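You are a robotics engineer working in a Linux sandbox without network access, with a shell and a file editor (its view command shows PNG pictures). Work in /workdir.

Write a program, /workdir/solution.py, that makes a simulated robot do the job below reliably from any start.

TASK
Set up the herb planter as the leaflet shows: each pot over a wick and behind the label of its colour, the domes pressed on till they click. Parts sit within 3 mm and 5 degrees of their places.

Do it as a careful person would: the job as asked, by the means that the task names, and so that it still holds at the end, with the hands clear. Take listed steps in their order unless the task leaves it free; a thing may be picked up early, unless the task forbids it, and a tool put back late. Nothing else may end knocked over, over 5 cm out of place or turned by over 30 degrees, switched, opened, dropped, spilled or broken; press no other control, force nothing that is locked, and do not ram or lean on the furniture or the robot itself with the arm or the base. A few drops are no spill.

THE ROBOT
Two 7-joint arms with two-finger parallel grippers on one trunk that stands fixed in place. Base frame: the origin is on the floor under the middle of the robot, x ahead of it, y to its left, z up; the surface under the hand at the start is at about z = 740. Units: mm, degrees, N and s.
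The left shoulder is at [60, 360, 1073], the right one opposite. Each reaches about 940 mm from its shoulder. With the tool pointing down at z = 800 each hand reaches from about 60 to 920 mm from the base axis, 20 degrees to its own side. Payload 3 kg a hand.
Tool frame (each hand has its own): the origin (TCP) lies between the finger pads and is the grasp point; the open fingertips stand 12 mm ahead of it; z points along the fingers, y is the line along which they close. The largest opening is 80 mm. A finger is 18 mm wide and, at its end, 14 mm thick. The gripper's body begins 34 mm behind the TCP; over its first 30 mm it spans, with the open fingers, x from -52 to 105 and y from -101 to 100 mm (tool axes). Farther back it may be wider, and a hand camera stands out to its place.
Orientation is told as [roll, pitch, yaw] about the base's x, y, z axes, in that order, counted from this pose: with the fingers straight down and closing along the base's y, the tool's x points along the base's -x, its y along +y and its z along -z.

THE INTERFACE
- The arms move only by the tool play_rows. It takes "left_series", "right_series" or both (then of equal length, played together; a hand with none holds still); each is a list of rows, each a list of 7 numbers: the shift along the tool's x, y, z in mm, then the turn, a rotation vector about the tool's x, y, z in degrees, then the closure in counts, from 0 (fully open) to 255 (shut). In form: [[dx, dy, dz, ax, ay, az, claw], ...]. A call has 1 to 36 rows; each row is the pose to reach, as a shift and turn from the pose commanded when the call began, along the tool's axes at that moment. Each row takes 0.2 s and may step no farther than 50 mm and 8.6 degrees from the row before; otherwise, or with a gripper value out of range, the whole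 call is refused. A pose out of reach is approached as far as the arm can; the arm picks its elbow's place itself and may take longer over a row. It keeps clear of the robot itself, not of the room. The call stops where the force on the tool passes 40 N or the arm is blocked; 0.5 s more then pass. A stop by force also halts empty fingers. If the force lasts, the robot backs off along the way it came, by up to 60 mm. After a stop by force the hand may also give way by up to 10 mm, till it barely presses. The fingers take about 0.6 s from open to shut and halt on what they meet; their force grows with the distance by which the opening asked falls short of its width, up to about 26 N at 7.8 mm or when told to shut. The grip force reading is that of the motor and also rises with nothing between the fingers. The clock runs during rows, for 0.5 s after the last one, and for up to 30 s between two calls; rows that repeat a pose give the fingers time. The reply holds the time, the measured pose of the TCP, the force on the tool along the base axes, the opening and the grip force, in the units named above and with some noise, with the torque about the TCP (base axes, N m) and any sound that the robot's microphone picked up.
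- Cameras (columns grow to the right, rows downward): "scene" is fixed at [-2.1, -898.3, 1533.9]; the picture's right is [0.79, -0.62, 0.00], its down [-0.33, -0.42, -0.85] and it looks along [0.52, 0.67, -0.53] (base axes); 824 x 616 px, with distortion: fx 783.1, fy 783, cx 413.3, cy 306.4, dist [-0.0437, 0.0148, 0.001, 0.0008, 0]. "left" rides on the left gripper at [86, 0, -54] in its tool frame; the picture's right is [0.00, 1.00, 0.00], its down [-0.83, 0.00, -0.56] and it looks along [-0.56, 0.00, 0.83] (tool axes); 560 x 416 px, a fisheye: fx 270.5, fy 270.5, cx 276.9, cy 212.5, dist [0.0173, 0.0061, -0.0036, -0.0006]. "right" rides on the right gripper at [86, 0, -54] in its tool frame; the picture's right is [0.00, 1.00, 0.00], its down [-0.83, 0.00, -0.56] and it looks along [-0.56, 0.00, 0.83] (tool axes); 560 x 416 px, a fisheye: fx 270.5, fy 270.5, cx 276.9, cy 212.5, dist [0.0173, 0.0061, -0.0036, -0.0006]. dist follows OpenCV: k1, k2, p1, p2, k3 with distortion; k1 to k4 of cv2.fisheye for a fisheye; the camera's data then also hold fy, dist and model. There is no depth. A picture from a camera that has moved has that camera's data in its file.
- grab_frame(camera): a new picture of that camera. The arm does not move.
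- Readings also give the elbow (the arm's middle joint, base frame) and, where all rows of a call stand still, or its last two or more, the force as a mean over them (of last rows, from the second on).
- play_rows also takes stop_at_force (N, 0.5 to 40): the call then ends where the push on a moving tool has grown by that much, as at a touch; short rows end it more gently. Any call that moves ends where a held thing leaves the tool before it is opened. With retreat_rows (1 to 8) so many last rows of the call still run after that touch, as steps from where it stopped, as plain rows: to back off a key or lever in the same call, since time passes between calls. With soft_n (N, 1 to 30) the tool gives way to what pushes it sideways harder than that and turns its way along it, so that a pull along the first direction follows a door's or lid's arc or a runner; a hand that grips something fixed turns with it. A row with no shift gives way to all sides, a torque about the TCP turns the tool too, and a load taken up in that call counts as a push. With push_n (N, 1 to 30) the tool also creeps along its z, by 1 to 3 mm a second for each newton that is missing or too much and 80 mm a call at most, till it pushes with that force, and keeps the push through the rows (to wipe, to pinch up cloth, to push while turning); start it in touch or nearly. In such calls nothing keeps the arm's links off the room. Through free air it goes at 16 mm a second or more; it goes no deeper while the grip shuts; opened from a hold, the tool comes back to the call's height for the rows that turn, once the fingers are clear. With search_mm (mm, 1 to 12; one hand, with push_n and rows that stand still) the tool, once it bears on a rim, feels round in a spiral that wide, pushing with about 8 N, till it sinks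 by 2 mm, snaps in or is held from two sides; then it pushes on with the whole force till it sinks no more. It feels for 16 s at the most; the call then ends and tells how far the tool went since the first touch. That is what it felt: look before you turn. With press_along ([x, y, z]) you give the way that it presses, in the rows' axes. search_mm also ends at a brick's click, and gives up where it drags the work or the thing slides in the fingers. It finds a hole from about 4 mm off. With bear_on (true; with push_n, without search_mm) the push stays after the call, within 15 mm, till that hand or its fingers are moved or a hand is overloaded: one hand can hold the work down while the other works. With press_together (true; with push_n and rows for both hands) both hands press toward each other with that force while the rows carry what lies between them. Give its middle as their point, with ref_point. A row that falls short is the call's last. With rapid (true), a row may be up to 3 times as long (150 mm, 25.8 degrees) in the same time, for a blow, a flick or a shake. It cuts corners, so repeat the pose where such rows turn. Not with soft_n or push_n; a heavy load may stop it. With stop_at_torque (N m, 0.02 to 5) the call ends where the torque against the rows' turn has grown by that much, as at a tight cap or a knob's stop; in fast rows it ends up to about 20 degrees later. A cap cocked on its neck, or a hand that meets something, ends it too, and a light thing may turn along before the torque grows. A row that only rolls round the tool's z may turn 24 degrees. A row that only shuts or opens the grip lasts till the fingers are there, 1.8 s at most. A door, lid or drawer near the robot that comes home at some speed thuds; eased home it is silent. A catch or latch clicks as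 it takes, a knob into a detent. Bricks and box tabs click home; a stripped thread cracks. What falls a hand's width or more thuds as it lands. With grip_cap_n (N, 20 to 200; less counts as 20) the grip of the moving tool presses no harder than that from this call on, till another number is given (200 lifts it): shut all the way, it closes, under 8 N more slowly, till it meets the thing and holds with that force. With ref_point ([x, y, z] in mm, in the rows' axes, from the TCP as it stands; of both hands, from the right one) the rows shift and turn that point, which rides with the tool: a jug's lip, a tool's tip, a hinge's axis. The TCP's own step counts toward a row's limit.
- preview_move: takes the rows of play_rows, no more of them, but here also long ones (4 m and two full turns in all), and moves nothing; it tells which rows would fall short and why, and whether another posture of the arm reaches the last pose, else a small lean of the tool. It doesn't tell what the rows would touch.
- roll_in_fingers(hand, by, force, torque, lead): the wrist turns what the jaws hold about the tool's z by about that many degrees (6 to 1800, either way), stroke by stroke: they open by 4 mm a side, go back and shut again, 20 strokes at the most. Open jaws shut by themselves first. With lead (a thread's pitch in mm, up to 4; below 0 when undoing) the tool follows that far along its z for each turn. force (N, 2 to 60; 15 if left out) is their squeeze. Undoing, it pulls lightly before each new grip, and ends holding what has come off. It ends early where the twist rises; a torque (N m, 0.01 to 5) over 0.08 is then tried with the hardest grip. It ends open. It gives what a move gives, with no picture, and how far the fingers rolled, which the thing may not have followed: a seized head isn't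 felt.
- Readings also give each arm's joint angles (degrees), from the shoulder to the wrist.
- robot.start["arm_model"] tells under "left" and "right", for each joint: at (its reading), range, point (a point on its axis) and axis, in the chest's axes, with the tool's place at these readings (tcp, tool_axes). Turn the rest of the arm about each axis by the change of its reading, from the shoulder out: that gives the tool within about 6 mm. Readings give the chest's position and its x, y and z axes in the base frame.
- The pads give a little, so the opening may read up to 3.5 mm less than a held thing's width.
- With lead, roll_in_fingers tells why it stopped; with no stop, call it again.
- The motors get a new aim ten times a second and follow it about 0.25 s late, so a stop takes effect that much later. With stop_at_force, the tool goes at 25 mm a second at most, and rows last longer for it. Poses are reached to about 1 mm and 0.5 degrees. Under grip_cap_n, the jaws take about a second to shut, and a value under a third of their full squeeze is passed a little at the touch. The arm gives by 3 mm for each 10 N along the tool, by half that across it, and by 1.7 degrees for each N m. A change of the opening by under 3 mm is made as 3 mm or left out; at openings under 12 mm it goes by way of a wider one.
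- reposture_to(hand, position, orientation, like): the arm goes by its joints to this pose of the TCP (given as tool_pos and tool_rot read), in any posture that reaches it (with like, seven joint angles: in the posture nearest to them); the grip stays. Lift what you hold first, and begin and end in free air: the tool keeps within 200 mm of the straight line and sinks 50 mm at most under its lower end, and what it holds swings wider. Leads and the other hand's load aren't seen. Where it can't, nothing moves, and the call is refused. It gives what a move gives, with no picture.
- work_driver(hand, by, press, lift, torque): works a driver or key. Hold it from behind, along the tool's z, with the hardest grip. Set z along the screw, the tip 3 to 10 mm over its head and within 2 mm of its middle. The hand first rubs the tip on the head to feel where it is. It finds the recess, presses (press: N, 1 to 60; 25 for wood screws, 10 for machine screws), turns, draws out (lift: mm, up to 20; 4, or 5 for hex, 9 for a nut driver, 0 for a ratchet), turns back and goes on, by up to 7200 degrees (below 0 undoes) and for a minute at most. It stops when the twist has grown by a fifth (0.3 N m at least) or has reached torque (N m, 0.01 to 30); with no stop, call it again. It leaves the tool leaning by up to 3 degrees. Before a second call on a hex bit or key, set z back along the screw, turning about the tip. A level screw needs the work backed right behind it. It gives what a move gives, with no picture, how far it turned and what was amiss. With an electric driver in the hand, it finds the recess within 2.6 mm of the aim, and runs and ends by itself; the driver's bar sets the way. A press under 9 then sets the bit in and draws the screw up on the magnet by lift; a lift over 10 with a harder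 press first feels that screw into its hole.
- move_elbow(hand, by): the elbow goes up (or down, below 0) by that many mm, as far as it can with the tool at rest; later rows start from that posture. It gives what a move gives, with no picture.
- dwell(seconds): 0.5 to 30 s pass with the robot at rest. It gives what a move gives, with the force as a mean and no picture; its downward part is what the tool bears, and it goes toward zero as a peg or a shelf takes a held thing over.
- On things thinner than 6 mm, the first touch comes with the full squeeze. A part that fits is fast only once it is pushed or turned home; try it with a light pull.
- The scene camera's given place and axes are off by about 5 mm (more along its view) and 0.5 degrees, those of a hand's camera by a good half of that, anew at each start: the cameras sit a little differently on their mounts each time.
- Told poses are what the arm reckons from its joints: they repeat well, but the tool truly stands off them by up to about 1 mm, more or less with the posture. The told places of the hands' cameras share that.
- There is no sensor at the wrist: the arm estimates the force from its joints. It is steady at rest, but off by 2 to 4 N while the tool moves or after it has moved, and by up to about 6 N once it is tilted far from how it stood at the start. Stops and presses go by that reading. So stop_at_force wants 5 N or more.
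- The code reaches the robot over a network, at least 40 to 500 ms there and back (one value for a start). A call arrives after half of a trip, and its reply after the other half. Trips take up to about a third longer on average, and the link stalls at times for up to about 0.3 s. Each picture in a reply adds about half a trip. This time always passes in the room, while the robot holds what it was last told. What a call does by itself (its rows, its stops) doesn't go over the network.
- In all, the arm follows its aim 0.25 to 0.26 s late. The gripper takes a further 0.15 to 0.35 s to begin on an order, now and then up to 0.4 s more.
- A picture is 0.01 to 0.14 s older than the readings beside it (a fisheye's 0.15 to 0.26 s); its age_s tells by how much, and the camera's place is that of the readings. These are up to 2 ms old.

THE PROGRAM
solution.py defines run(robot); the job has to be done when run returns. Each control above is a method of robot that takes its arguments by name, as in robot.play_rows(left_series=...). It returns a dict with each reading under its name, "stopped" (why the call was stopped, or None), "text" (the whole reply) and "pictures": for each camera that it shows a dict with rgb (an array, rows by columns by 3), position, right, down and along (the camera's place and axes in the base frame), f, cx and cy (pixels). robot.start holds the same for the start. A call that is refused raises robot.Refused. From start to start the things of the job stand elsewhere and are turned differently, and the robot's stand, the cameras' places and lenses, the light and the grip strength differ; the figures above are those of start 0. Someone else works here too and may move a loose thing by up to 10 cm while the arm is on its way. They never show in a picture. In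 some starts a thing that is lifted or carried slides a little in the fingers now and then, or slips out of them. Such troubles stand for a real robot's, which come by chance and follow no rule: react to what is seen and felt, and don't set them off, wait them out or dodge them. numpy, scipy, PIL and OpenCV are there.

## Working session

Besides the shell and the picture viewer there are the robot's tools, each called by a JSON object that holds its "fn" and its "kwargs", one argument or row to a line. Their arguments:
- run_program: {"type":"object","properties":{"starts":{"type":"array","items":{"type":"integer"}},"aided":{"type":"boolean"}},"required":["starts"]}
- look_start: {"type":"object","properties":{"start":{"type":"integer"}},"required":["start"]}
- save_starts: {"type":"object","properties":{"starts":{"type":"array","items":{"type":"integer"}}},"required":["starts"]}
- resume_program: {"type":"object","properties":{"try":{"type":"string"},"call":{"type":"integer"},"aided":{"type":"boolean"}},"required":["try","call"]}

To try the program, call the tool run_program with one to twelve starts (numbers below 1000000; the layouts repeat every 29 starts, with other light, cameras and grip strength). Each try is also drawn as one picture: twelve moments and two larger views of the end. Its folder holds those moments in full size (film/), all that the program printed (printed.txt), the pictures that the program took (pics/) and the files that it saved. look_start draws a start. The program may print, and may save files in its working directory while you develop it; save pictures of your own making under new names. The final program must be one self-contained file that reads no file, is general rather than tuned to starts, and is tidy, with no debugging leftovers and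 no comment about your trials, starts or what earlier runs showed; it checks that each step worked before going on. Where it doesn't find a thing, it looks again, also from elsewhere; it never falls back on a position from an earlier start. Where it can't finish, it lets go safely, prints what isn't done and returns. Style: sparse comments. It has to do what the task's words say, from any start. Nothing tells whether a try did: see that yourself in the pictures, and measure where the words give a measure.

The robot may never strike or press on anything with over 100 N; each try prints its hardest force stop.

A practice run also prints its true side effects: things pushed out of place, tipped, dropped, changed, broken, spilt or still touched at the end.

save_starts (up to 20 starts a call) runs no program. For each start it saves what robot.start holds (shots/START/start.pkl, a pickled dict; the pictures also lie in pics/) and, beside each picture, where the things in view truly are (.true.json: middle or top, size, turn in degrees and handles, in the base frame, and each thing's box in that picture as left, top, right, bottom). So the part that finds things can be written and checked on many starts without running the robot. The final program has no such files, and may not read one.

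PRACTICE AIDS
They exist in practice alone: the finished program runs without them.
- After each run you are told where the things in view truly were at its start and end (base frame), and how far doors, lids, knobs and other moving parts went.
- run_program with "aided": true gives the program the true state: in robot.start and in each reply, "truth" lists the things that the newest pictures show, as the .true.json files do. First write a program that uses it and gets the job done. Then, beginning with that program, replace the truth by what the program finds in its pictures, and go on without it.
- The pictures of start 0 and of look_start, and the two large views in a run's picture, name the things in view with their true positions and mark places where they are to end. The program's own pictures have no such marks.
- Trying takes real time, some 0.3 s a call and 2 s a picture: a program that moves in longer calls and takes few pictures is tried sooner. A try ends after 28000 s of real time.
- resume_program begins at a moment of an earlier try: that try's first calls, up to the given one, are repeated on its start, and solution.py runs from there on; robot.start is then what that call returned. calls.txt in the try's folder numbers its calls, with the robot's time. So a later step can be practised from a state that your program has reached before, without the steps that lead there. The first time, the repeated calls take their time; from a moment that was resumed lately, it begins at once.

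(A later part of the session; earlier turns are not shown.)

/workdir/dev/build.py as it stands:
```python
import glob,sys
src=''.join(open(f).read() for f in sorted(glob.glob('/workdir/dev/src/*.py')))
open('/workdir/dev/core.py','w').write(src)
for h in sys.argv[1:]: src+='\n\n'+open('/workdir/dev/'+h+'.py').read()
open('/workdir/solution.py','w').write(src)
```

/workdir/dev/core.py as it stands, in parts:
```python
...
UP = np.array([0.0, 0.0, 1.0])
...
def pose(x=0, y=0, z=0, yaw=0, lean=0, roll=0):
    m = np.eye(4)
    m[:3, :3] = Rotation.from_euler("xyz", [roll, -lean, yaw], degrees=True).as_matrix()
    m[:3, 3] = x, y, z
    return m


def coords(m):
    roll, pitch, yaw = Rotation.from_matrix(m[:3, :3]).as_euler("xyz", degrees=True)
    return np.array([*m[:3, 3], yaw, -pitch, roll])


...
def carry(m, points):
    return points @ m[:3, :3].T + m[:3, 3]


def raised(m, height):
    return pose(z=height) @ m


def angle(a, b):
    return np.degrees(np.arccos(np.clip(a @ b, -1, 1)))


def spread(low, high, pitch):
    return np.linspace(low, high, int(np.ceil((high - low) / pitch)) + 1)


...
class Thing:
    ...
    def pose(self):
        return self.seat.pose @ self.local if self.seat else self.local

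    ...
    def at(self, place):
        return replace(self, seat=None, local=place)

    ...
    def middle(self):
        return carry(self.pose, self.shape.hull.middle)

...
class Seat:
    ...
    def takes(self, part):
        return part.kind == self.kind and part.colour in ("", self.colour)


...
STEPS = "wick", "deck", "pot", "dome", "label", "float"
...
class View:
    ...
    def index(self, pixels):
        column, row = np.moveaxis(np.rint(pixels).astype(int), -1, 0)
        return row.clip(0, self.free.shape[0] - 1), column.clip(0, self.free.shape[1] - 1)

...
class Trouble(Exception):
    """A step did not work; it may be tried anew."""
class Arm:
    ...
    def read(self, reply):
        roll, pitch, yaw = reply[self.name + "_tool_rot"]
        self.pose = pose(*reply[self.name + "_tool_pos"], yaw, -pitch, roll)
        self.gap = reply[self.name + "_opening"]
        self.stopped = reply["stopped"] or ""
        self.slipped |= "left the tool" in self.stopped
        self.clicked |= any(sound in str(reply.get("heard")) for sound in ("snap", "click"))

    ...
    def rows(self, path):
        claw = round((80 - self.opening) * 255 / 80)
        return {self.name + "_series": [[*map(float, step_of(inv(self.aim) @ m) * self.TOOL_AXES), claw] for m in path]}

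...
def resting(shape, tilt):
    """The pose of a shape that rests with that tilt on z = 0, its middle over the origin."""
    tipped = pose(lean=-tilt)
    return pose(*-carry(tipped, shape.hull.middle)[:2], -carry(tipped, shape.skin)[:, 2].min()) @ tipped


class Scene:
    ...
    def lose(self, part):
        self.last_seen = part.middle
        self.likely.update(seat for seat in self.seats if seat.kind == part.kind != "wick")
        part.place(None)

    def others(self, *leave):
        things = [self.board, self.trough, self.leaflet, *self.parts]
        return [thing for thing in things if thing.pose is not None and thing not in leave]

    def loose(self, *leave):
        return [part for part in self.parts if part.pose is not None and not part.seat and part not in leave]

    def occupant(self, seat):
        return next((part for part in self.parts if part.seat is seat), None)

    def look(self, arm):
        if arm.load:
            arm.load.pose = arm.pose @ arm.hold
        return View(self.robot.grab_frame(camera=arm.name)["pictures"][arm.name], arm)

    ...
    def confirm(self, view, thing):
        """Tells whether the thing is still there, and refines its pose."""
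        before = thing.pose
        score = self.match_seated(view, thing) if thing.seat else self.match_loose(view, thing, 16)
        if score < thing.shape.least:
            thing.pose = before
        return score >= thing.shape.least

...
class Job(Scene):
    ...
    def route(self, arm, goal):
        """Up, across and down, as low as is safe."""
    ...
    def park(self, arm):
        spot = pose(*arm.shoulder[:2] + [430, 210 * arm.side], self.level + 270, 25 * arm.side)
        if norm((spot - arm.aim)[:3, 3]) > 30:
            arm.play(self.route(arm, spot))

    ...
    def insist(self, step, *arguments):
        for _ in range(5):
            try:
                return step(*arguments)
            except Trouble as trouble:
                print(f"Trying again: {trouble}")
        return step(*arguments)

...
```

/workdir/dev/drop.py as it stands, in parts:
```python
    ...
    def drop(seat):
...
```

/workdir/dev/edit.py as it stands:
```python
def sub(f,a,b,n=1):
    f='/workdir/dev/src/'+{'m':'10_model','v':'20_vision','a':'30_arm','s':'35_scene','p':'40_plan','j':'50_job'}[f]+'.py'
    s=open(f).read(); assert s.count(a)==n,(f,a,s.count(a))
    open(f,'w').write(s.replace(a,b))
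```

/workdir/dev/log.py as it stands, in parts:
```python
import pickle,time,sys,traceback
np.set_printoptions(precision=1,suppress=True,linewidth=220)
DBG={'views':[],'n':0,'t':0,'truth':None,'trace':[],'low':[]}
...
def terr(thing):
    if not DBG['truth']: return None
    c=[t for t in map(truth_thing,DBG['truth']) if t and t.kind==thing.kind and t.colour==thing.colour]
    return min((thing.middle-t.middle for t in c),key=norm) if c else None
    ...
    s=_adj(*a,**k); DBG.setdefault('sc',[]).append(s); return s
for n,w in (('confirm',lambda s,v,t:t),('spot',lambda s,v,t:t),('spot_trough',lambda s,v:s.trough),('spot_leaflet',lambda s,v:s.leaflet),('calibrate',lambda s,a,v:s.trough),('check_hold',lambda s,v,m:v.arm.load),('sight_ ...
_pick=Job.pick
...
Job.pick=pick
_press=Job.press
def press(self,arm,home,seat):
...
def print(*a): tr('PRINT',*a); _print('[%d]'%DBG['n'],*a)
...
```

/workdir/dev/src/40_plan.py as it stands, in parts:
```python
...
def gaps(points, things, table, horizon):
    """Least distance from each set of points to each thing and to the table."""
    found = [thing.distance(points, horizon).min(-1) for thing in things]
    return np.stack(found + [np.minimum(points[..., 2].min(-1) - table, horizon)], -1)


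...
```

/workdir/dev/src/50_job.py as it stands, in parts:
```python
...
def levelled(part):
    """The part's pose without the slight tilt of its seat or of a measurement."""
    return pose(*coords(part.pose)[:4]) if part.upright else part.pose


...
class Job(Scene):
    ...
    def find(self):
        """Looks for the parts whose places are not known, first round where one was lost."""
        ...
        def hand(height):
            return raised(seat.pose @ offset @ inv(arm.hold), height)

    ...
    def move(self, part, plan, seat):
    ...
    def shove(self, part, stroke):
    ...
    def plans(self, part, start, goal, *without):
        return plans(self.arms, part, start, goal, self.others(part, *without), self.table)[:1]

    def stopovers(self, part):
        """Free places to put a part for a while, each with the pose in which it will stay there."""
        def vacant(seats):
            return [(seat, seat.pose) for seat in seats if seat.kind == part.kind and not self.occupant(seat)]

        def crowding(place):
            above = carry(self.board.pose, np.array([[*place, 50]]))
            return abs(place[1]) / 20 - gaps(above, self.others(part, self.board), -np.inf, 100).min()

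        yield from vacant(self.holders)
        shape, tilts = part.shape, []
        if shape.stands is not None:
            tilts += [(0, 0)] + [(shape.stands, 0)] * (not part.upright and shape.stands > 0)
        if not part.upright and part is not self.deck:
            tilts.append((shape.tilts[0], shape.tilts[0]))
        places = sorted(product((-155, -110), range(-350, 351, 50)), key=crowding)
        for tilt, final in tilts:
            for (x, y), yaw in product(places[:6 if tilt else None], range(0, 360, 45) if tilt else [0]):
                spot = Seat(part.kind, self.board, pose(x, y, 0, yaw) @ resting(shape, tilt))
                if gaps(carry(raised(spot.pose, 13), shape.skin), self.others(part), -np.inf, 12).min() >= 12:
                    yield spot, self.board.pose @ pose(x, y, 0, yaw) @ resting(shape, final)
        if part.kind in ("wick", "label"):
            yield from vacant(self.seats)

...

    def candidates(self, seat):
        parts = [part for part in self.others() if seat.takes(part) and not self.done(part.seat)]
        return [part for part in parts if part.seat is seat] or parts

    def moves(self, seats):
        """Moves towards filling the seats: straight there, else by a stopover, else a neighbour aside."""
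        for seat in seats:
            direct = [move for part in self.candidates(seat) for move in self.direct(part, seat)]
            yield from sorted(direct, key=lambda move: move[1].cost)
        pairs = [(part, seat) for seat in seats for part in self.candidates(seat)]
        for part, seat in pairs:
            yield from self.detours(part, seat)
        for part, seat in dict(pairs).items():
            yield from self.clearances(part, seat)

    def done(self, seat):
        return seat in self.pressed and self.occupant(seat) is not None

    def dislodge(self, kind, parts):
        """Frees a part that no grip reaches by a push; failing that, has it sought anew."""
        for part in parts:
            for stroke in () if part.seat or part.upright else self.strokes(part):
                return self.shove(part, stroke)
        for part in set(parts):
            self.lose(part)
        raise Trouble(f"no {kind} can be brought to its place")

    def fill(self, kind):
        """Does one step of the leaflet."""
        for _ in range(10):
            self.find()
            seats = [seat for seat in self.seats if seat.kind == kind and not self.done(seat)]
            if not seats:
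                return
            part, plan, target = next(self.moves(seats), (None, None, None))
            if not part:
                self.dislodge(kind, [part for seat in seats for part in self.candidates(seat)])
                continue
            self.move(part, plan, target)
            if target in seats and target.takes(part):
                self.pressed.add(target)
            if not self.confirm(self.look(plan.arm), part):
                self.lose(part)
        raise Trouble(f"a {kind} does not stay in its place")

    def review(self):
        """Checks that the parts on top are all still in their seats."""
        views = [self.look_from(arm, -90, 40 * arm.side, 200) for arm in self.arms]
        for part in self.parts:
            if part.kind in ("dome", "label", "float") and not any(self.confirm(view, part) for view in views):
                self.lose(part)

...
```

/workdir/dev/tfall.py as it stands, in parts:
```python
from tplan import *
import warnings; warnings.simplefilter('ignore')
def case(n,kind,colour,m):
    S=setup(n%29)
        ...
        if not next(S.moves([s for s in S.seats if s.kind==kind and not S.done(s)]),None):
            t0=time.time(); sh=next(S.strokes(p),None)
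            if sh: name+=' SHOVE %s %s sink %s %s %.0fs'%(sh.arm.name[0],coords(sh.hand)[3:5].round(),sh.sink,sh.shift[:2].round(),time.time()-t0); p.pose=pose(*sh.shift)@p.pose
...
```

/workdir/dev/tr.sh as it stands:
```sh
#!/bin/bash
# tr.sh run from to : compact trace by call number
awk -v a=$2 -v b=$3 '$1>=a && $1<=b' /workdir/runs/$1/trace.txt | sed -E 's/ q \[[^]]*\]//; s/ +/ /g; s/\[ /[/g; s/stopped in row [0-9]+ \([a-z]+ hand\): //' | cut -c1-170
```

```bash
cd /workdir/dev; cat > /tmp/e.py <<'E'
import sys; sys.path.insert(0,'/workdir/dev')
from edit import sub
s=open('/workdir/dev/src/50_job.py').read()
i=s.index('    def stopovers'); j=s.index('    def candidates')
s=s[:i]+'''    def free_places(self, part):
        """Poses on the board with room for the part, the roomiest and most central first."""
        places = [self.board.pose @ pose(x, y) for x, y in product((-175, -135, -95), range(-360, 361, 40))]
        skin = carry(raised(resting(part.shape, 0), 13), part.shape.skin)
        low = gaps(np.array([carry(place, skin) for place in places]), self.others(part), -np.inf, 12).min(-1)
        high = gaps(np.array([[place[:3, 3] + 50 * UP] for place in places]), self.others(part, self.board), -np.inf, 100)
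        ranks = [abs(place[1, 3]) / 20 - room for place, room in zip(places, high.min(-1))]
        return [places[k] for k in np.argsort(ranks) if low[k] >= 12]

    def stopovers(self, part, places):
        """Where to put a part for a while, each with the pose in which it will stay there."""
        def vacant(seats):
            return [(seat, seat.pose) for seat in seats if seat.kind == part.kind and not self.occupant(seat)]

        yield from vacant(self.holders)
        shape, tilts = part.shape, []
        if shape.stands is not None:
            tilts += [(0, 0)] + [(shape.stands, 0)] * (not part.upright and shape.stands > 0)
        if not part.upright and part is not self.deck:
            tilts.append((shape.tilts[0], shape.tilts[0]))
        for (tilt, final), place in product(tilts, places[:5]):
            for turned in [place @ pose(yaw=yaw) for yaw in range(0, 360, 45 if tilt else 360)]:
                spot = Seat(part.kind, self.board, inv(self.board.pose) @ turned @ resting(shape, tilt))
                if gaps(carry(raised(spot.pose, 8), shape.skin), self.others(part), -np.inf, 7).min() >= 7:
                    yield spot, turned @ resting(shape, final)
        if part.kind in ("wick", "label"):
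            yield from vacant(self.seats)

    def direct(self, part, seat, *without):
        if self.occupant(seat) in (None, part):
            yield from ((part, plan, seat) for plan in self.plans(part, levelled(part), seat.pose, *without))

    def detours(self, part, seat, *without):
        """Moves to a stopover from which the part can reach the seat, or where it at least stands again."""
        start = levelled(part)
        if self.plans(part, start, start, *without):
            for stop, final in self.stopovers(part, self.free_places(part)):
                for plan in self.plans(part, start, stop.pose, *without):
                    if part.at(final).upright > part.upright or self.plans(part, final, seat.pose, *without):
                        yield part, plan, stop

    def movable(self, part, seat, *without):
        return any(chain(self.direct(part, seat, *without), self.detours(part, seat, *without)))

    def clearances(self, part, seat):
        """Moves that take a neighbour out of the way of the hand."""
        def distance(m):
            return norm(m[:2, 3] - part.middle[:2])

        near = sorted(self.loose(part), key=lambda other: distance(other.pose))[:3]
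        for group in [[other] for other in near] + [near]:
            for other in group if self.movable(part, seat, *group) else ():
                places = sorted(self.free_places(other), key=lambda place: -min(distance(place), 200))
                for stop, _ in self.stopovers(other, places):
                    if distance(stop.pose) > max(distance(other.pose), 80) + 20:
                        yield from self.direct(other, stop)

    def strokes(self, part, seat):
        """Strokes that bring a part which no grip reaches to where one does."""
        things, shifts = self.others(part), []
        skin = carry(raised(part.pose, 3), part.shape.skin)
        touching = np.minimum(gaps(skin, things, self.table, 1), 0)
        for heading, length in product(range(0, 360, 30), (30, 60, 100, 150)):
            shift = length * pose(yaw=heading)[:3, 0]
            x, y, _ = carry(inv(self.board.pose), part.middle + shift)
            swept = skin + spread(0, 1, 5 / length)[:, None, None] * shift
            if -190 < x < 60 and abs(y) < 360 and (gaps(swept, things, self.table, 1) > touching - 2).all():
                shifts.append(shift)
        for without, shift in product(([part], self.loose()), sorted(shifts, key=norm)):
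            if self.movable(part.at(pose(*shift) @ part.pose), seat, *without):
                yield from sorted(strokes(self.arms, part, shift, things, self.table), key=lambda stroke: stroke.cost)

'''+s[j:]
i=s.index('    def moves('); j=s.index('    def review')
s=s[:i]+'''    def moves(self, seats):
        """Moves towards filling the seats: straight there, else by a stopover, else a neighbour aside."""
        for seat in seats:
            direct = [move for part in self.candidates(seat) for move in self.direct(part, seat)]
            yield from sorted(direct, key=lambda move: move[1].cost)
        for ways, seat in product((self.detours, self.clearances), seats):
            for part in self.candidates(seat):
                yield from ways(part, seat)

    def done(self, seat):
        return seat in self.pressed and self.occupant(seat) is not None

    def dislodge(self, seats):
        """Frees a fallen part that no grip reaches by a stroke; failing that, has the parts sought anew."""
        waiting = {part: seat for seat in seats for part in self.candidates(seat)}
        for part, seat in waiting.items():
            for stroke in () if part.upright else self.strokes(part, seat):
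                return self.shove(part, stroke)
        for part in waiting:
            self.lose(part)
        raise Trouble(f"no {seats[0].kind} can be brought to its place")

    def fill(self, kind):
        """Does one step of the leaflet."""
        for _ in range(10):
            self.find()
            seats = [seat for seat in self.seats if seat.kind == kind and not self.done(seat)]
            if not seats:
                return
            part, plan, target = next(self.moves(seats), (None, None, None))
            if not part:
                self.dislodge(seats)
                continue
            self.move(part, plan, target)
            if target in seats and target.takes(part):
                self.pressed.add(target)
            if not self.confirm(self.look(plan.arm), part):
                self.lose(part)
        raise Trouble(f"a {kind} does not stay in its place")

'''+s[j:]
open('/workdir/dev/src/50_job.py','w').write(s)
E
python3 /tmp/e.py; python3 build.py; sed -i 's/S.strokes(p)/S.strokes(p,[s for s in S.seats if s.kind==kind and not S.done(s)][0])/' tfall.py
export OMP_NUM_THREADS=1 OPENBLAS_NUM_THREADS=1; (timeout 570 python3 tfall.py 0 > /tmp/f0 2>&1 & timeout 570 python3 tfall.py 1 > /tmp/f1 2>&1; wait); echo; sort /tmp/f0 /tmp/f1 | sed 's/\.0//g' | cut -c1-330
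```

```text
30 v13 wick [-40, 241, 5, -0.6, 0.8, 0]: 18s blue pot r c26 z59 45/45 via [-95, -360, 0, 0, -0]; wick l c24 z47 -25/-25 via [-202, 360, 5, 0, -90]; wick l c22 z47 -55/35
30 v21 wick [3, 115, 11, 1, -0.3, 0]: 2s NO PLAN wick
30 v38 blue pot [-58, 309, 28, 0.2, 1, 0.2]: 1s blue pot l c18 z59 -53/25
32 v21 wick [43, 166, 5, -0.7, 0.7, 0]: SHOVE l [-90.  -0.] sink 3 [-60.   0.] 5s 3s blue pot l c4 z59 -0/-0 via [-175, 360, 0, 0, -0]; wick l c20 z47 30/-60 via [35, 205, 0, 0, -0]
32 v42 blue pot [-7, 198, 28, 0.2, 1, 0.2]: 3s blue pot l c19 z59 -1/-62 via [-188, 0, 6, 0, -18]
36 v13 wick [-36, 11, 11, -0.2, 1, 0]: 2s NO PLAN wick
36 v17 wick [25, -10, 20, 0.3, -0.9, -0.3]: 2s NO PLAN wick
36 v21 wick [20, 176, 14, 0.6, 0.7, -0.4]: 20s blue pot r c18 z59 30/30 via [-95, -360, 0, 0, -0]; wick l c24 z34 32/10 via [-202, 360, 5, 0, -90]; wick l c22 z47 -55/35
36 v45 orange pot [-4, 185, 28, 0.8, -0.5, 0.2]: 5s orange pot l c22 z22 32/32 via [-217, -40, 19, 0, -78]; orange pot l c15 z59 -33/45
37 v20 wick [46, 239, 15, 0.4, -0.8, -0.4]: SHOVE l [ 30. -15.] sink 3 [-52.  30.] 1s 0s wick l c19 z47 22/-45
37 v41 blue pot [110, 95, 17, 0.2, -1, 0.2]: 0s NO PLAN pot
37 v46 orange pot [2, 177, 28, 1, -0.1, 0.2]: SHOVE l [ 0. -0.] sink 3 [-15.  26.] 7s 6s orange pot l c33 z22 -52/-52 via [-217, 0, 19, 0, -78]; orange pot l c15 z59 -33/45
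40 v40 dome [-44, 186, 24, -0.6, -0.3, -0.7]: SHOVE l [-30.  -0.] sink 3 [-52.  30.] 32s 2s dome l c24 z20 -58/40 via [-192, 80, 16, 0, -35]
40 v54 orange label [8, -236, 2, -1, 0.2, 0]: SHOVE r [60. -0.] sink 3 [-15. -26.] 4s 0s orange label r c28 z41 30/-60
40 v58 blue label [-13, -67, 86, -0.1, 1, 0]: 2s NO PLAN label
41 v60 orange label [-35, 117, 86, 0, 1, 0]: 0s orange label l c24 z41 25/-65
41 v64 blue label [-23, -175, 2, -0.9, 0.3, 0]: SHOVE r [-90. -30.] sink 3 [-60.   0.] 9s 0s blue label r c22 z41 -40/50
43 v44 dome [-102, -175, 24, -0.7, -0.3, -0.7]: 2s dome l c20 z20 -58/40 via [-192, -40, 16, 0, -35]
43 v50 orange label [13, -102, 70, 1, 0.1, 0]: SHOVE l [-90.  -0.] sink 3 [30.  0.] 3s 2s orange label l c20 z41 -10/-10 via [-198, -40, 2, 0, -90]; orange label l c18 z41 -30/60
43 v63 float [-22, -210, 10, -0.6, 0.8, 0.1]: 3s float r c22 z20 11/11 via [-216, -40, 6, 0, -84]; float r c20 z66.5 -24/60
```

```bash
cd /workdir/dev; cat > /tmp/e.py <<'E'
import sys; sys.path.insert(0,'/workdir/dev')
from edit import sub
sub('j','product((-175, -135, -95), range(-360, 361, 40))','product((-165, -130, -95), range(-340, 341, 34))')
s=open('/workdir/dev/log.py').read()
s=s.replace("('spot_trough',","('spot_fallen',lambda s,v,t:t),('spot_trough',")
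s=s.replace("_press=Job.press","""_shove=Job.shove
def shove(self,part,k):
    print('SHOVE',part,k.arm.name[0],coords(k.hand)[3:5].round(),'sink',k.sink,k.shift[:2].round()); return _shove(self,part,k)
Job.shove=shove
_move=Job.move
def move(self,part,plan,seat):
    if not part.upright or seat not in self.seats:
        print('MOVE',part,plan.arm.name[0],'z',plan.grip.point[2],'leans %.0f/%.0f'%(coords(part.pose@plan.hand)[4],coords(plan.goal@plan.hand)[4]),'to',seat if seat in self.seats else coords(seat.offset)[:5].round())
    return _move(self,part,plan,seat)
Job.move=move
_sf=Scene.spot_fallen
def sf(self,views,part):
    r=_sf(self,views,part)
    if r: print('FOUND',part,(part.middle-self.board.pose[:3,3]).round(),'tilt %.0f'%angle(part.pose[:3,2],UP),'err',terr(part))
    return r
Scene.spot_fallen=sf
_press=Job.press""")
s=s.replace("np.set_printoptions","import warnings; warnings.simplefilter('ignore')\nnp.set_printoptions")
open('/workdir/dev/log.py','w').write(s)
open('/workdir/dev/drop.py','w').write('''CHANCE=@CHANCE@
_travel=Job.travel
def travel(self,arm,goal):
    D=DBG.setdefault('drop',dict(rng=np.random.default_rng(int(abs(self.robot.start['left_tool_pos'][0])*10)),seen=set()))
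    part=arm.load
    if part and part not in D['seen'] and norm((goal-arm.aim)[:2,3])>60:
        D['seen'].add(part)
        if D['rng'].random()<CHANCE.get(part.kind,0):
            for o in self.arms:
                if o is not arm: self.park(o)
            path=self.route(arm,goal); k=int(D['rng'].uniform(0.25,0.7)*len(path)); rows=arm.rows(path[:k+3])
            for r in rows[arm.name+'_series'][max(k-1,0):]: r[6]=max(0,round((80-arm.width-14)*255/80))
            arm.read(self.robot.play_rows(**rows)); arm.aim=arm.pose; arm.slipped=True
            raise Trouble('DROP %s %d/%d'%(part,k,len(path)))
    return _travel(self,arm,goal)
Job.travel=travel
def drop_run(self):
    self.insist(self.find_board)
    for arm in self.arms: self.insist(self.orient,arm)
    gone=[]
    Scene.lost=property(lambda s:[p for p in s.parts if p.pose is None and p not in gone])
    for kind in STEPS:
        n=0
        for _ in range(9):
            try: self.fill(kind); break
            except Trouble as t:
                print(t); n+='DROP' not in str(t)
                if n>=3 or 'can be brought' in str(t) and n>=2:
                    print('SKIP',kind,[((np.array(t['centre'])-self.board.pose[:3,3]).round().tolist(),t['tilt']) for t in DBG['truth'] if kind in t['name']])
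                    gone+=[p for p in self.parts if p.kind==kind and not self.done(p.seat)]
                    if kind in('deck','pot'): return
                    break
    print('left',[str(s) for s in self.seats if not self.done(s)])
Job.run=drop_run
''')
E
python3 /tmp/e.py; python3 build.py truth log drop; sed -i "s/@CHANCE@/dict(wick=.3,deck=.6,pot=.4,dome=.4,label=.4,float=.6)/" ../solution.py; python3 -c "import ast;ast.parse(open('/workdir/solution.py').read())"; python3 -m pyflakes core.py 2>/dev/null
```

```text
(no output)
```

{"fn": "run_program", "kwargs": {
  "starts": [45,46,47],
  "aided": true
}}

```text
start 45: the program ran to its end; ended at 604 s after 353 calls; force stops 6, the hardest at 48 N; side effects: none; picture: runs/015_start45/film.png
truly, at the start (base frame, mm): wick stick middle [725.0, 310.0, 778.0], turned -90.0 degrees; wick stick middle [725.0, 372.0, 778.0], turned -90.0 degrees; wick stick middle [725.0, 434.0, 778.0], turned -90.0 degrees; oak deck middle [540.0, 105.0, 758.0], turned -90.0 degrees; orange herb pot middle [580.0, 425.0, 794.0], turned -90.0 degrees; blue herb pot middle [630.0, 325.0, 794.0], turned -90.0 degrees; yellow herb pot middle [511.0, 337.0, 794.0], turned -139.0 degrees; basil label middle [725.0, -167.0, 777.0], turned -90.0 degrees; thyme label middle [725.0, -239.0, 777.0], turned -90.0 degrees; parsley label middle [725.0, -95.0, 777.0], turned -90.0 degrees; level float middle [652.0, -187.0, 792.0], turned 104.0 degrees; clear dome middle [524.0, -95.0, 780.0], turned -94.0 degrees; clear dome middle [617.0, -113.0, 780.0], turned 77.0 degrees; clear dome middle [530.0, -215.0, 780.0], turned -90.0 degrees; planter trough middle [690.0, 105.0, 781.0], turned -90.0 degrees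; herb planter board middle [620.0, 105.0, 758.0], turned -90.0 degrees
truly, at the end (base frame, mm): wick stick middle [699.0, 50.0, 784.0], turned -109.0 degrees; wick stick middle [516.0, -197.0, 756.0], turned 90.0 degrees; oak deck middle [662.0, 106.0, 816.0], turned -91.0 degrees; orange herb pot middle [580.0, 425.0, 794.0], turned -90.0 degrees; blue herb pot middle [630.0, 325.0, 794.0], turned -90.0 degrees; yellow herb pot middle [511.0, 337.0, 794.0], turned -139.0 degrees; basil label middle [725.0, -167.0, 777.0], turned -90.0 degrees; thyme label middle [725.0, -239.0, 777.0], turned -90.0 degrees; parsley label middle [725.0, -95.0, 777.0], turned -90.0 degrees; level float middle [652.0, -187.0, 792.0], turned 104.0 degrees; clear dome middle [524.0, -95.0, 780.0], turned -94.0 degrees; clear dome middle [617.0, -113.0, 780.0], turned 77.0 degrees; clear dome middle [543.0, -231.0, 780.0], turned -91.0 degrees; planter trough middle [685.0, 106.0, 781.0], turned -91.0 degrees; herb planter board middle [620.0, 105.0, 758.0], turned -90.0 degrees; herb planter leaflet middle [946.0, 159.0, 873.0], turned -94.0 degrees
[33] DROP wick 7/21
[39] FOUND wick [-31. 214.   5.] tilt 90 err [-0.8 -0.3 -0.2]
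[67] DROP wick 5/17
[73] FOUND wick [ 77. 236.   7.] tilt 89 err [-1.1  0.   1.6]
[73] MOVE wick l z 47 leans 26/-65 to [ 35. 205.   0.   0.  -0.]
[76] the dome has moved
[76] MOVE wick l z 47 leans -14/-15 to [-138. -306.    5.    0.  -90.]
[93] press failed wick short 37.2
[98] press failed wick short 37.8
[103] press failed wick short 36.1
[108] press failed wick short 35.9
[113] press failed wick short 35.2
[118] press failed wick short 33.1
[126] MOVE wick r z 47 leans -55/35 to wick of the blue row
[132] the dome has moved
[132] MOVE wick l z 47 leans -55/35 to wick of the blue row
[152] press failed wick short 15.2
[157] press failed wick short 16.2
[162] press failed wick short 15.3
[167] press failed wick short 14.4
[172] press failed wick short 15.5
[177] press failed wick short 15.4
[182] press failed wick short 15.2
[187] press failed wick short 15.2
[198] the wick does not go home
[198] SKIP wick [([15.0, -56.0, 33.0], 0), ([-174.0, -301.0, 22.0], 93)]
[213] DROP deck 8/12
[219] FOUND deck [-29.   1.  68.] tilt 1 err [-0.5 -0.5  0.5]
[238] press failed deck short 5.9
[243] press failed deck short 5.7
[248] press failed deck short 6.2
[253] press failed deck short 6.3
[258] press failed deck short 6.1
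[263] press failed deck short 6.2
[268] press failed deck short 7.5
[273] press failed deck short 7.5
[283] the deck does not go home
[302] press failed deck short 6.6
[307] press failed deck short 6.6
[312] press failed deck short 7.5
[317] press failed deck short 7.1
[322] press failed deck short 7.6
[327] press failed deck short 6.9
[332] press failed deck short 7.1
[337] press failed deck short 6.9
[347] the deck does not go home
[353] the deck is not where it was
[353] SKIP deck [([-28.0, 1.0, 65.0], 5)]
calls 353 views 92 t 603.8 cpu 92

start 46: the program ran to its end; ended at 322 s after 125 calls; force stops 0; side effects: none; picture: runs/015_start46/film.png
truly, at the start (base frame, mm): wick stick middle [625.0, 210.0, 778.0], turned -90.0 degrees; wick stick middle [625.0, 272.0, 778.0], turned -90.0 degrees; wick stick middle [625.0, 334.0, 778.0], turned -90.0 degrees; oak deck middle [440.0, 5.0, 758.0], turned -90.0 degrees; orange herb pot middle [480.0, 325.0, 794.0], turned -90.0 degrees; blue herb pot middle [532.0, 202.0, 794.0], turned 119.0 degrees; yellow herb pot middle [430.0, 230.0, 794.0], turned -90.0 degrees; basil label middle [625.0, -267.0, 777.0], turned -90.0 degrees; thyme label middle [625.0, -339.0, 777.0], turned -90.0 degrees; parsley label middle [625.0, -195.0, 777.0], turned -90.0 degrees; level float middle [658.0, -322.0, 792.0], turned 81.0 degrees; clear dome middle [421.0, -196.0, 780.0], turned -65.0 degrees; clear dome middle [530.0, -215.0, 780.0], turned -90.0 degrees; clear dome middle [431.0, -334.0, 780.0], turned -180.0 degrees; herb planter leaflet middle [846.0, 66.0, 873.0], turned -94.0 degrees; planter trough middle [590.0, 5.0, 781.0], turned -90.0 degrees
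truly, at the end (base frame, mm): wick stick middle [606.0, 100.0, 785.0], turned -101.0 degrees; wick stick middle [606.0, -50.0, 785.0], turned -120.0 degrees; wick stick middle [607.0, 25.0, 785.0], turned -121.0 degrees; oak deck middle [553.0, 4.0, 817.0], turned -90.0 degrees; orange herb pot middle [480.0, 325.0, 794.0], turned -90.0 degrees; blue herb pot middle [532.0, 202.0, 794.0], turned 119.0 degrees; yellow herb pot middle [430.0, 230.0, 794.0], turned -90.0 degrees; basil label middle [625.0, -267.0, 777.0], turned -90.0 degrees; thyme label middle [625.0, -339.0, 777.0], turned -90.0 degrees; parsley label middle [625.0, -195.0, 777.0], turned -90.0 degrees; level float middle [658.0, -322.0, 792.0], turned 81.0 degrees; clear dome middle [421.0, -196.0, 780.0], turned -65.0 degrees; clear dome middle [530.0, -215.0, 780.0], turned -90.0 degrees; clear dome middle [431.0, -334.0, 780.0], turned -180.0 degrees; planter trough middle [590.0, 5.0, 781.0], turned -90.0 degrees; herb planter board middle [520.0, 5.0, 758.0], turned -90.0 degrees
[89] DROP deck 7/12
[95] FOUND deck [-37.  -1.  67.] tilt 5 err [1.1 0.2 0.1]
[101] the deck is not where it was
[108] FOUND deck [-37.  -1.  66.] tilt 5 err [ 0.8  0.4 -0.1]
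[113] the deck is not where it was
[119] FOUND deck [-37.  -1.  67.] tilt 5 err [0.9 0.3 0.3]
[125] the deck is not where it was
[125] SKIP deck [([-38.0, -1.0, 66.0], 5)]
calls 125 views 44 t 322.1 cpu 149

start 47: the program ran to its end; ended at 1063 s after 590 calls; force stops 1, the hardest at 40 N; side effects: none; picture: runs/015_start47/film.png
truly, at the start (base frame, mm): wick stick middle [675.0, 210.0, 778.0], turned -90.0 degrees; wick stick middle [675.0, 272.0, 778.0], turned -90.0 degrees; wick stick middle [675.0, 334.0, 778.0], turned -90.0 degrees; oak deck middle [490.0, 5.0, 758.0], turned -90.0 degrees; orange herb pot middle [530.0, 325.0, 794.0], turned -90.0 degrees; blue herb pot middle [580.0, 225.0, 794.0], turned -90.0 degrees; yellow herb pot middle [467.0, 212.0, 794.0], turned -124.0 degrees; basil label middle [675.0, -267.0, 777.0], turned -90.0 degrees; thyme label middle [675.0, -339.0, 777.0], turned -90.0 degrees; parsley label middle [675.0, -195.0, 777.0], turned -90.0 degrees; level float middle [714.0, -364.0, 792.0], turned 17.0 degrees; clear dome middle [480.0, -215.0, 780.0], turned -90.0 degrees; clear dome middle [580.0, -215.0, 780.0], turned -90.0 degrees; clear dome middle [464.0, -324.0, 780.0], turned -47.0 degrees; planter trough middle [640.0, 5.0, 781.0], turned -90.0 degrees; herb planter board middle [570.0, 5.0, 758.0], turned -90.0 degrees
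truly, at the end (base frame, mm): wick stick middle [599.0, 177.0, 756.0], turned -175.0 degrees; oak deck middle [642.0, 2.0, 811.0], turned -90.0 degrees; orange herb pot middle [656.0, 97.0, 820.0], turned -108.0 degrees; blue herb pot middle [657.0, 22.0, 820.0], turned -89.0 degrees; yellow herb pot middle [657.0, -52.0, 820.0], turned -140.0 degrees; basil label middle [609.0, -82.0, 821.0], turned -142.0 degrees; thyme label middle [604.0, 22.0, 820.0], turned -88.0 degrees; parsley label middle [675.0, -196.0, 777.0], turned -90.0 degrees; level float middle [658.0, -114.0, 810.0], turned -10.0 degrees; clear dome middle [657.0, 22.0, 865.0], turned -78.0 degrees; clear dome middle [656.0, 97.0, 865.0], turned -68.0 degrees; clear dome middle [657.0, -52.0, 865.0], turned -34.0 degrees; planter trough middle [642.0, 3.0, 781.0], turned -90.0 degrees; herb planter board middle [570.0, 4.0, 758.0], turned -90.0 degrees; herb planter leaflet middle [897.0, 12.0, 873.0], turned -87.0 degrees
[51] DROP wick 7/17
[57] FOUND wick [-43. 173.   5.] tilt 90 err [-1.3 -0.6 -0.2]
[74] MOVE blue pot r z 59 leans 5/5 to [ -95. -272.   -0.    0.   -0.]
[95] MOVE yellow pot l z 59 leans -0/0 to [-165.  272.   -0.    0.   -0.]
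[108] DROP yellow pot 4/12
[110] MOVE wick l z 34 leans 25/-65 to [ 35. 205.   0.   0.  -0.]
[113] the dome has moved
[113] MOVE orange pot l z 59 leans -0/0 to [-165.  340.   -0.    0.   -0.]
[132] no wick can be brought to its place
[132] SKIP wick [([16.0, 22.0, 33.0], 0), ([-42.0, 175.0, 5.0], 90), ([16.0, -53.0, 33.0], 0)]
[138] the deck has moved
[183] the float has moved
[275] DROP dome 10/19
[307] DROP orange label 10/22
[313] FOUND orange label [-19. -98.  62.] tilt 64 err [  8.3 -10.9  -8.2]
[347] press failed yellow label short 3.0
[354] press failed yellow label short 3.3
[361] press failed yellow label short 3.2
[366] press failed yellow label short 21.2
[371] press failed yellow label short 21.2
[378] press failed yellow label short 3.0
[385] press failed yellow label short 3.0
[390] press failed yellow label short 21.2
[400] the yellow label does not go home
[414] press failed yellow label short 21.3
[421] press failed yellow label short 3.2
[428] press failed yellow label short 3.4
[433] press failed yellow label short 21.5
[438] press failed yellow label short 21.3
[445] press failed yellow label short 3.3
[452] press failed yellow label short 3.2
[457] press failed yellow label short 21.3
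[467] the yellow label does not go home
[481] press failed yellow label short 21.0
[488] press failed yellow label short 2.9
[495] press failed yellow label short 3.3
[500] press failed yellow label short 21.3
[505] press failed yellow label short 21.4
[510] press failed yellow label short 21.0
[515] press failed yellow label short 20.9
[520] press failed yellow label short 21.3
[530] the yellow label does not go home
[530] SKIP label [([-26.0, -89.0, 70.0], 90), ([-40.0, 20.0, 69.0], 0), ([31.0, -201.0, 65.0], 1)]
[543] DROP float 6/13
[549] FOUND float [  53. -219.   10.] tilt 84 err [-0.9 -1.4 -0.1]
[549] MOVE float r z 20 leans 16/16 to [-206.    0.    6.    0.  -84.]
[568] MOVE float r z 66.5 leans -19/65 to float
[590] left ['wick of the orange row', 'label of the orange row', 'label of the yellow row']
calls 590 views 160 t 1062.3 cpu 282
```

```bash
cd /workdir; dev/tr.sh 015_start45 70 100 | cut -c1-160
```

```text
 70 140 l travel 12 [695.1 235.1 951.1 -81.1 -0. 0. ] miss [-0.2 0.7 -0.6] gap 33.0 F [-0.6 0.3 -0.7] OK 
 71 140 LOOK 23 look_from<find left
 71 140 confirm wick True 0.90 moved [-0. 0.1 -0. ] at [679.2 336. 755.8 43.8 -90. -179.7] err [-0.8 -0.9 -0.2] 
 71 140 confirm blue pot True 0.94 moved [0.1 -0.7 0. ] at [629.1 323.8 751. -0. -0.1 -0. ] err [-0.8 -1.2 0. ] 
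 71 140 confirm yellow pot True 0.95 moved [-0. -1.1 0. ] at [510.1 335.4 751. -0. 0. -0. ] err [-0.9 -1.6 0. ] 
 71 140 spot wick False max 0.20
 72 146 l travel 22 [695.1 235.1 951.1 58.9 -0. 0. ] miss [-0.5 -0.1 0.2] gap 33.0 F [-1. -0.5 0.1] OK 
 73 146 LOOK 24 look_from<find left
 73 146 confirm wick True 0.91 moved [0.5 2.3 -1.8] at [679.7 338.4 754. -134.9 -90. -0.3] err [0.4 0.8 -2. ] 
 73 146 confirm blue pot True 0.88 moved [0.2 1. -0. ] at [629.3 324.8 751. -0. -0.1 -0. ] err [-0.6 -0.1 0. ] 
 73 146 confirm yellow pot True 0.89 moved [0. 1.2 0. ] at [510.1 336.6 751. 0. 0. -0.1] err [-1. -0.4 0. ] 
 73 146 spot wick False max 0.10
 73 146 spot_fallen wick True 0.91 moved None at [758.8 366.3 757. -161.2 -53.3 -88. ] err [-1.1 0. 1.6] 
 73 146 PRINT FOUND wick [77. 236. 7.] tilt 89 err [-1.1 0. 1.6]
 73 146 PRINT MOVE wick l z 47 leans 26/-65 to [35. 205. 0. 0. -0.]
 73 146 PICK wick left cost 23.0 [758.8 366.3 757. -161.2 -53.3 -88. ] grip [-10. -5.8 8. -150. 65. -180. ]
 74 154 l travel 22 [762.4 359.3 852.5 -69.7 26. -7.4] miss [-0.5 -0.5 -0.3] gap 21.0 F [0.1 0. 0. ] OK 
 75 154 LOOK 25 pick<pick left
 75 154 confirm wick True 0.93 moved [-0.4 0.6 -1.1] at [758.4 366.8 755.9 -160.2 -53.3 -88. ] err [-1. 0.7 0.5] 
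 75 154 confirm wick True 0.86 moved [-0.3 -3.4 1.8] at [679.3 334.9 755.8 -136.6 -90. -0.2] err [-0.6 -2. -0.2] 
 75 154 confirm deck True 0.55 moved [1.8 -0.3 0.2] at [541.7 106. 751.8 0.2 0.4 0.3] err [1.6 1. 0.7] 
 75 154 confirm blue pot True 0.84 moved [-0. -1.8 0. ] at [629.3 323. 751.1 0. -0. 0.1] err [-0.7 -2. 0.1] 
 75 154 confirm dome True 0.69 moved [-24.1 -90.4 -11. ] at [504.6 -303.5 740.1 -0. 0.1 0. ] err [-25.5 -88.5 -10.8] 
 76 156 l recover 4 [762.1 359. 881. -69.7 26.1 -7.3] miss [0.8 0. -0.2] gap 21.0 F [0.2 -1.3 -0.3] OK 
 76 156 PRINT the dome has moved
 76 156 PRINT MOVE wick l z 47 leans -14/-15 to [-138. -306. 5. 0. -90.]
 76 156 PICK wick left cost 23.0 [758.4 366.8 755.9 -160.2 -53.3 -88. ] grip [-9.6 -5.5 47. 30. 75. 0. ]
 77 169 l travel 7 [774.3 322.8 817.9 -73.5 -13.7 -6.9] miss [-0.5 -0.4 0.8] gap 21.0 F [-2.1 1.8 -0.6] OK 
 78 169 LOOK 26 pick<pick left
 78 169 confirm wick True 0.95 moved [0. -0.3 -0. ] at [758.4 366.6 755.9 -160. -53.3 -88. ] err [-0.9 0.5 0.5] 
 78 169 confirm wick True 0.94 moved [-0.2 1.2 0. ] at [679.1 336.2 755.8 43.3 -90. -180. ] err [-0.9 -0.7 -0.2] 
 78 169 confirm blue pot True 0.82 moved [0.1 1.4 0. ] at [629.4 324.5 751.1 0. -0. 0.2] err [-0.6 -0.7 0.1] 
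 79 170 l pick 3 [774.4 322.6 793.9 -73.4 -13.7 -6.9] miss [0. 0.3 0.1] gap 21.0 F [-1.7 0.9 -1.1] OK 
 80 170 LOOK 27 pick<pick left
 80 170 confirm wick True 0.92 moved [-0.1 -0.1 0. ] at [758.3 366.4 755.9 -160.1 -53.3 -88.1] err [-1. 0.3 0.5] 
 80 170 confirm wick True 0.84 moved [-0.1 -0.2 0. ] at [679. 336. 755.8 43.6 -90. -180. ] err [-0.9 -1. -0.2] 
 81 172 l pick 2 [774.3 322.4 787.9 -73.4 -13.7 -6.9] miss [0.2 0.4 -0.6] gap 21.0 F [-2.1 0.8 0.5] OK 
 82 174 l pick 6 [774.3 322.4 765.4 -73.4 -13.7 -6.9] miss [-0.3 0.1 0.2] gap 21.0 F [-1.2 0.8 0.1] OK 
 83 176 l pick 3 [774.3 322.4 765.4 -73.4 -13.7 -6.9] miss [-0.3 -0. 0.1] gap 8.6 F [-1.1 0.8 0.3] OK 
 84 179 l pick 11 [774.3 322.4 833.9 -73.4 -13.7 -6.9] miss [0. -0.3 0.1] gap 8.6 F [-1.3 0.5 -2.2] OK 
 85 179 LOOK 28 inspect_load<pick left
 85 179 check_hold wick None 0.74 moved [-0.9 -0.1 0.2] at [758. 366.1 824.6 -160.6 -53. -88.5] err [-0.5 -0. 0. ] 
 87 186 l travel 29 [499.4 -199.6 799.5 178.9 -14.8 0.3] miss [-1. -0.7 4.1] gap 8.8 F [-1. 0. 9.9] OK 
 88 186 LOOK 29 inspect_load<put left
 88 186 check_hold wick None 0.60 moved [0. 0. 0.] at [545.5 -200.3 794.9 88.8 -60.1 -90.4] err [1. 0.1 -3.2] 
 88 186 sight_seat board None 0.00 moved [0. 0. 0.] at [690. 103.5 751. -1.1 0. 0. ] err [70. -0.1 11. ] 
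 89 188 l put 4 [499.4 -199.6 781.5 178.9 -14.8 0.3] miss [0.6 -1.3 16.5] gap 8.6 F [-5.9 11.2 37.1] STOP 
 90 188 LOOK 30 inspect_load<put left
 90 188 check_hold wick None 0.62 moved [0. 0. 0.] at [547.2 -201.1 790.1 87. -61.1 -92.4] err [1.7 0.3 -5.4] 
 90 188 sight_seat board None 0.00 moved [0. 0. 0.] at [690. 103.5 751. -1.1 0. 0. ] err [70. -0.1 11. ] 
 91 190 l put 6 [499.4 -199.6 770.5 178.9 -14.8 0.3] miss [0.8 -3. 29.9] gap 8.6 F [-1.2 2.7 6.8] STOP the force on the tool passed i 
 92 191 l press 15 [499.4 -199.6 760.5 178.9 -14.8 0.3] miss [0.8 -3.5 40.6] gap 8.6 F [-0.3 1.7 3.5] STOP the force on the tool changed 
 93 192 l press 2 [499.4 -199.6 801.1 178.9 -14.8 0.3] miss [-0. 0.2 0.6] gap 8.8 F [0.7 -2. 4.6] OK 
 93 192 PRESS wick wick False short 37.2
 94 194 l put 3 [499.4 -199.6 781.5 178.9 -14.8 0.3] miss [1.8 -0.1 17.3] gap 8.6 F [-4.2 9.2 34.1] STOP 
 95 194 LOOK 31 inspect_load<put left
 95 194 check_hold wick None 0.64 moved [0. 0. 0.] at [548.4 -200. 790.5 87.7 -60.7 -91.4] err [1.9 0.5 -5.8] 
 95 194 sight_seat board None 0.00 moved [0. 0. 0.] at [690. 103.5 751. -1.1 0. 0. ] err [70. -0.1 11. ] 
 96 195 l put 6 [499.4 -199.6 770.5 178.9 -14.8 0.3] miss [2. -1.5 30.5] gap 8.6 F [-2.4 2. 8.4] STOP the force on the tool passed i 
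 97 196 l press 15 [499.4 -199.6 760.5 178.9 -14.8 0.3] miss [2.2 -2. 40.9] gap 8.6 F [-1.2 1.3 4.9] STOP the force on the tool changed 
 98 197 l press 2 [499.4 -199.6 801.4 178.9 -14.8 0.3] miss [0.5 0.1 0.9] gap 8.8 F [1.2 -2.2 4.9] OK 
 98 197 PRESS wick wick False short 37.8
 99 199 l put 3 [499.4 -199.6 781.5 178.9 -14.8 0.3] miss [2.5 -0.3 17.1] gap 8.6 F [-3.1 8.1 33.8] STOP 
100 199 LOOK 32 inspect_load<put left
100 199 check_hold wick None 0.34 moved [0. 0. 0.] at [549.1 -200.2 790.6 87.1 -61.1 -92. ] err [1.6 0.3 -5.9] 
100 199 sight_seat board None 0.00 moved [0. 0. 0.] at [690. 103.5 751. -1.1 0. 0. ] err [70. -0.1 11. ] 
```

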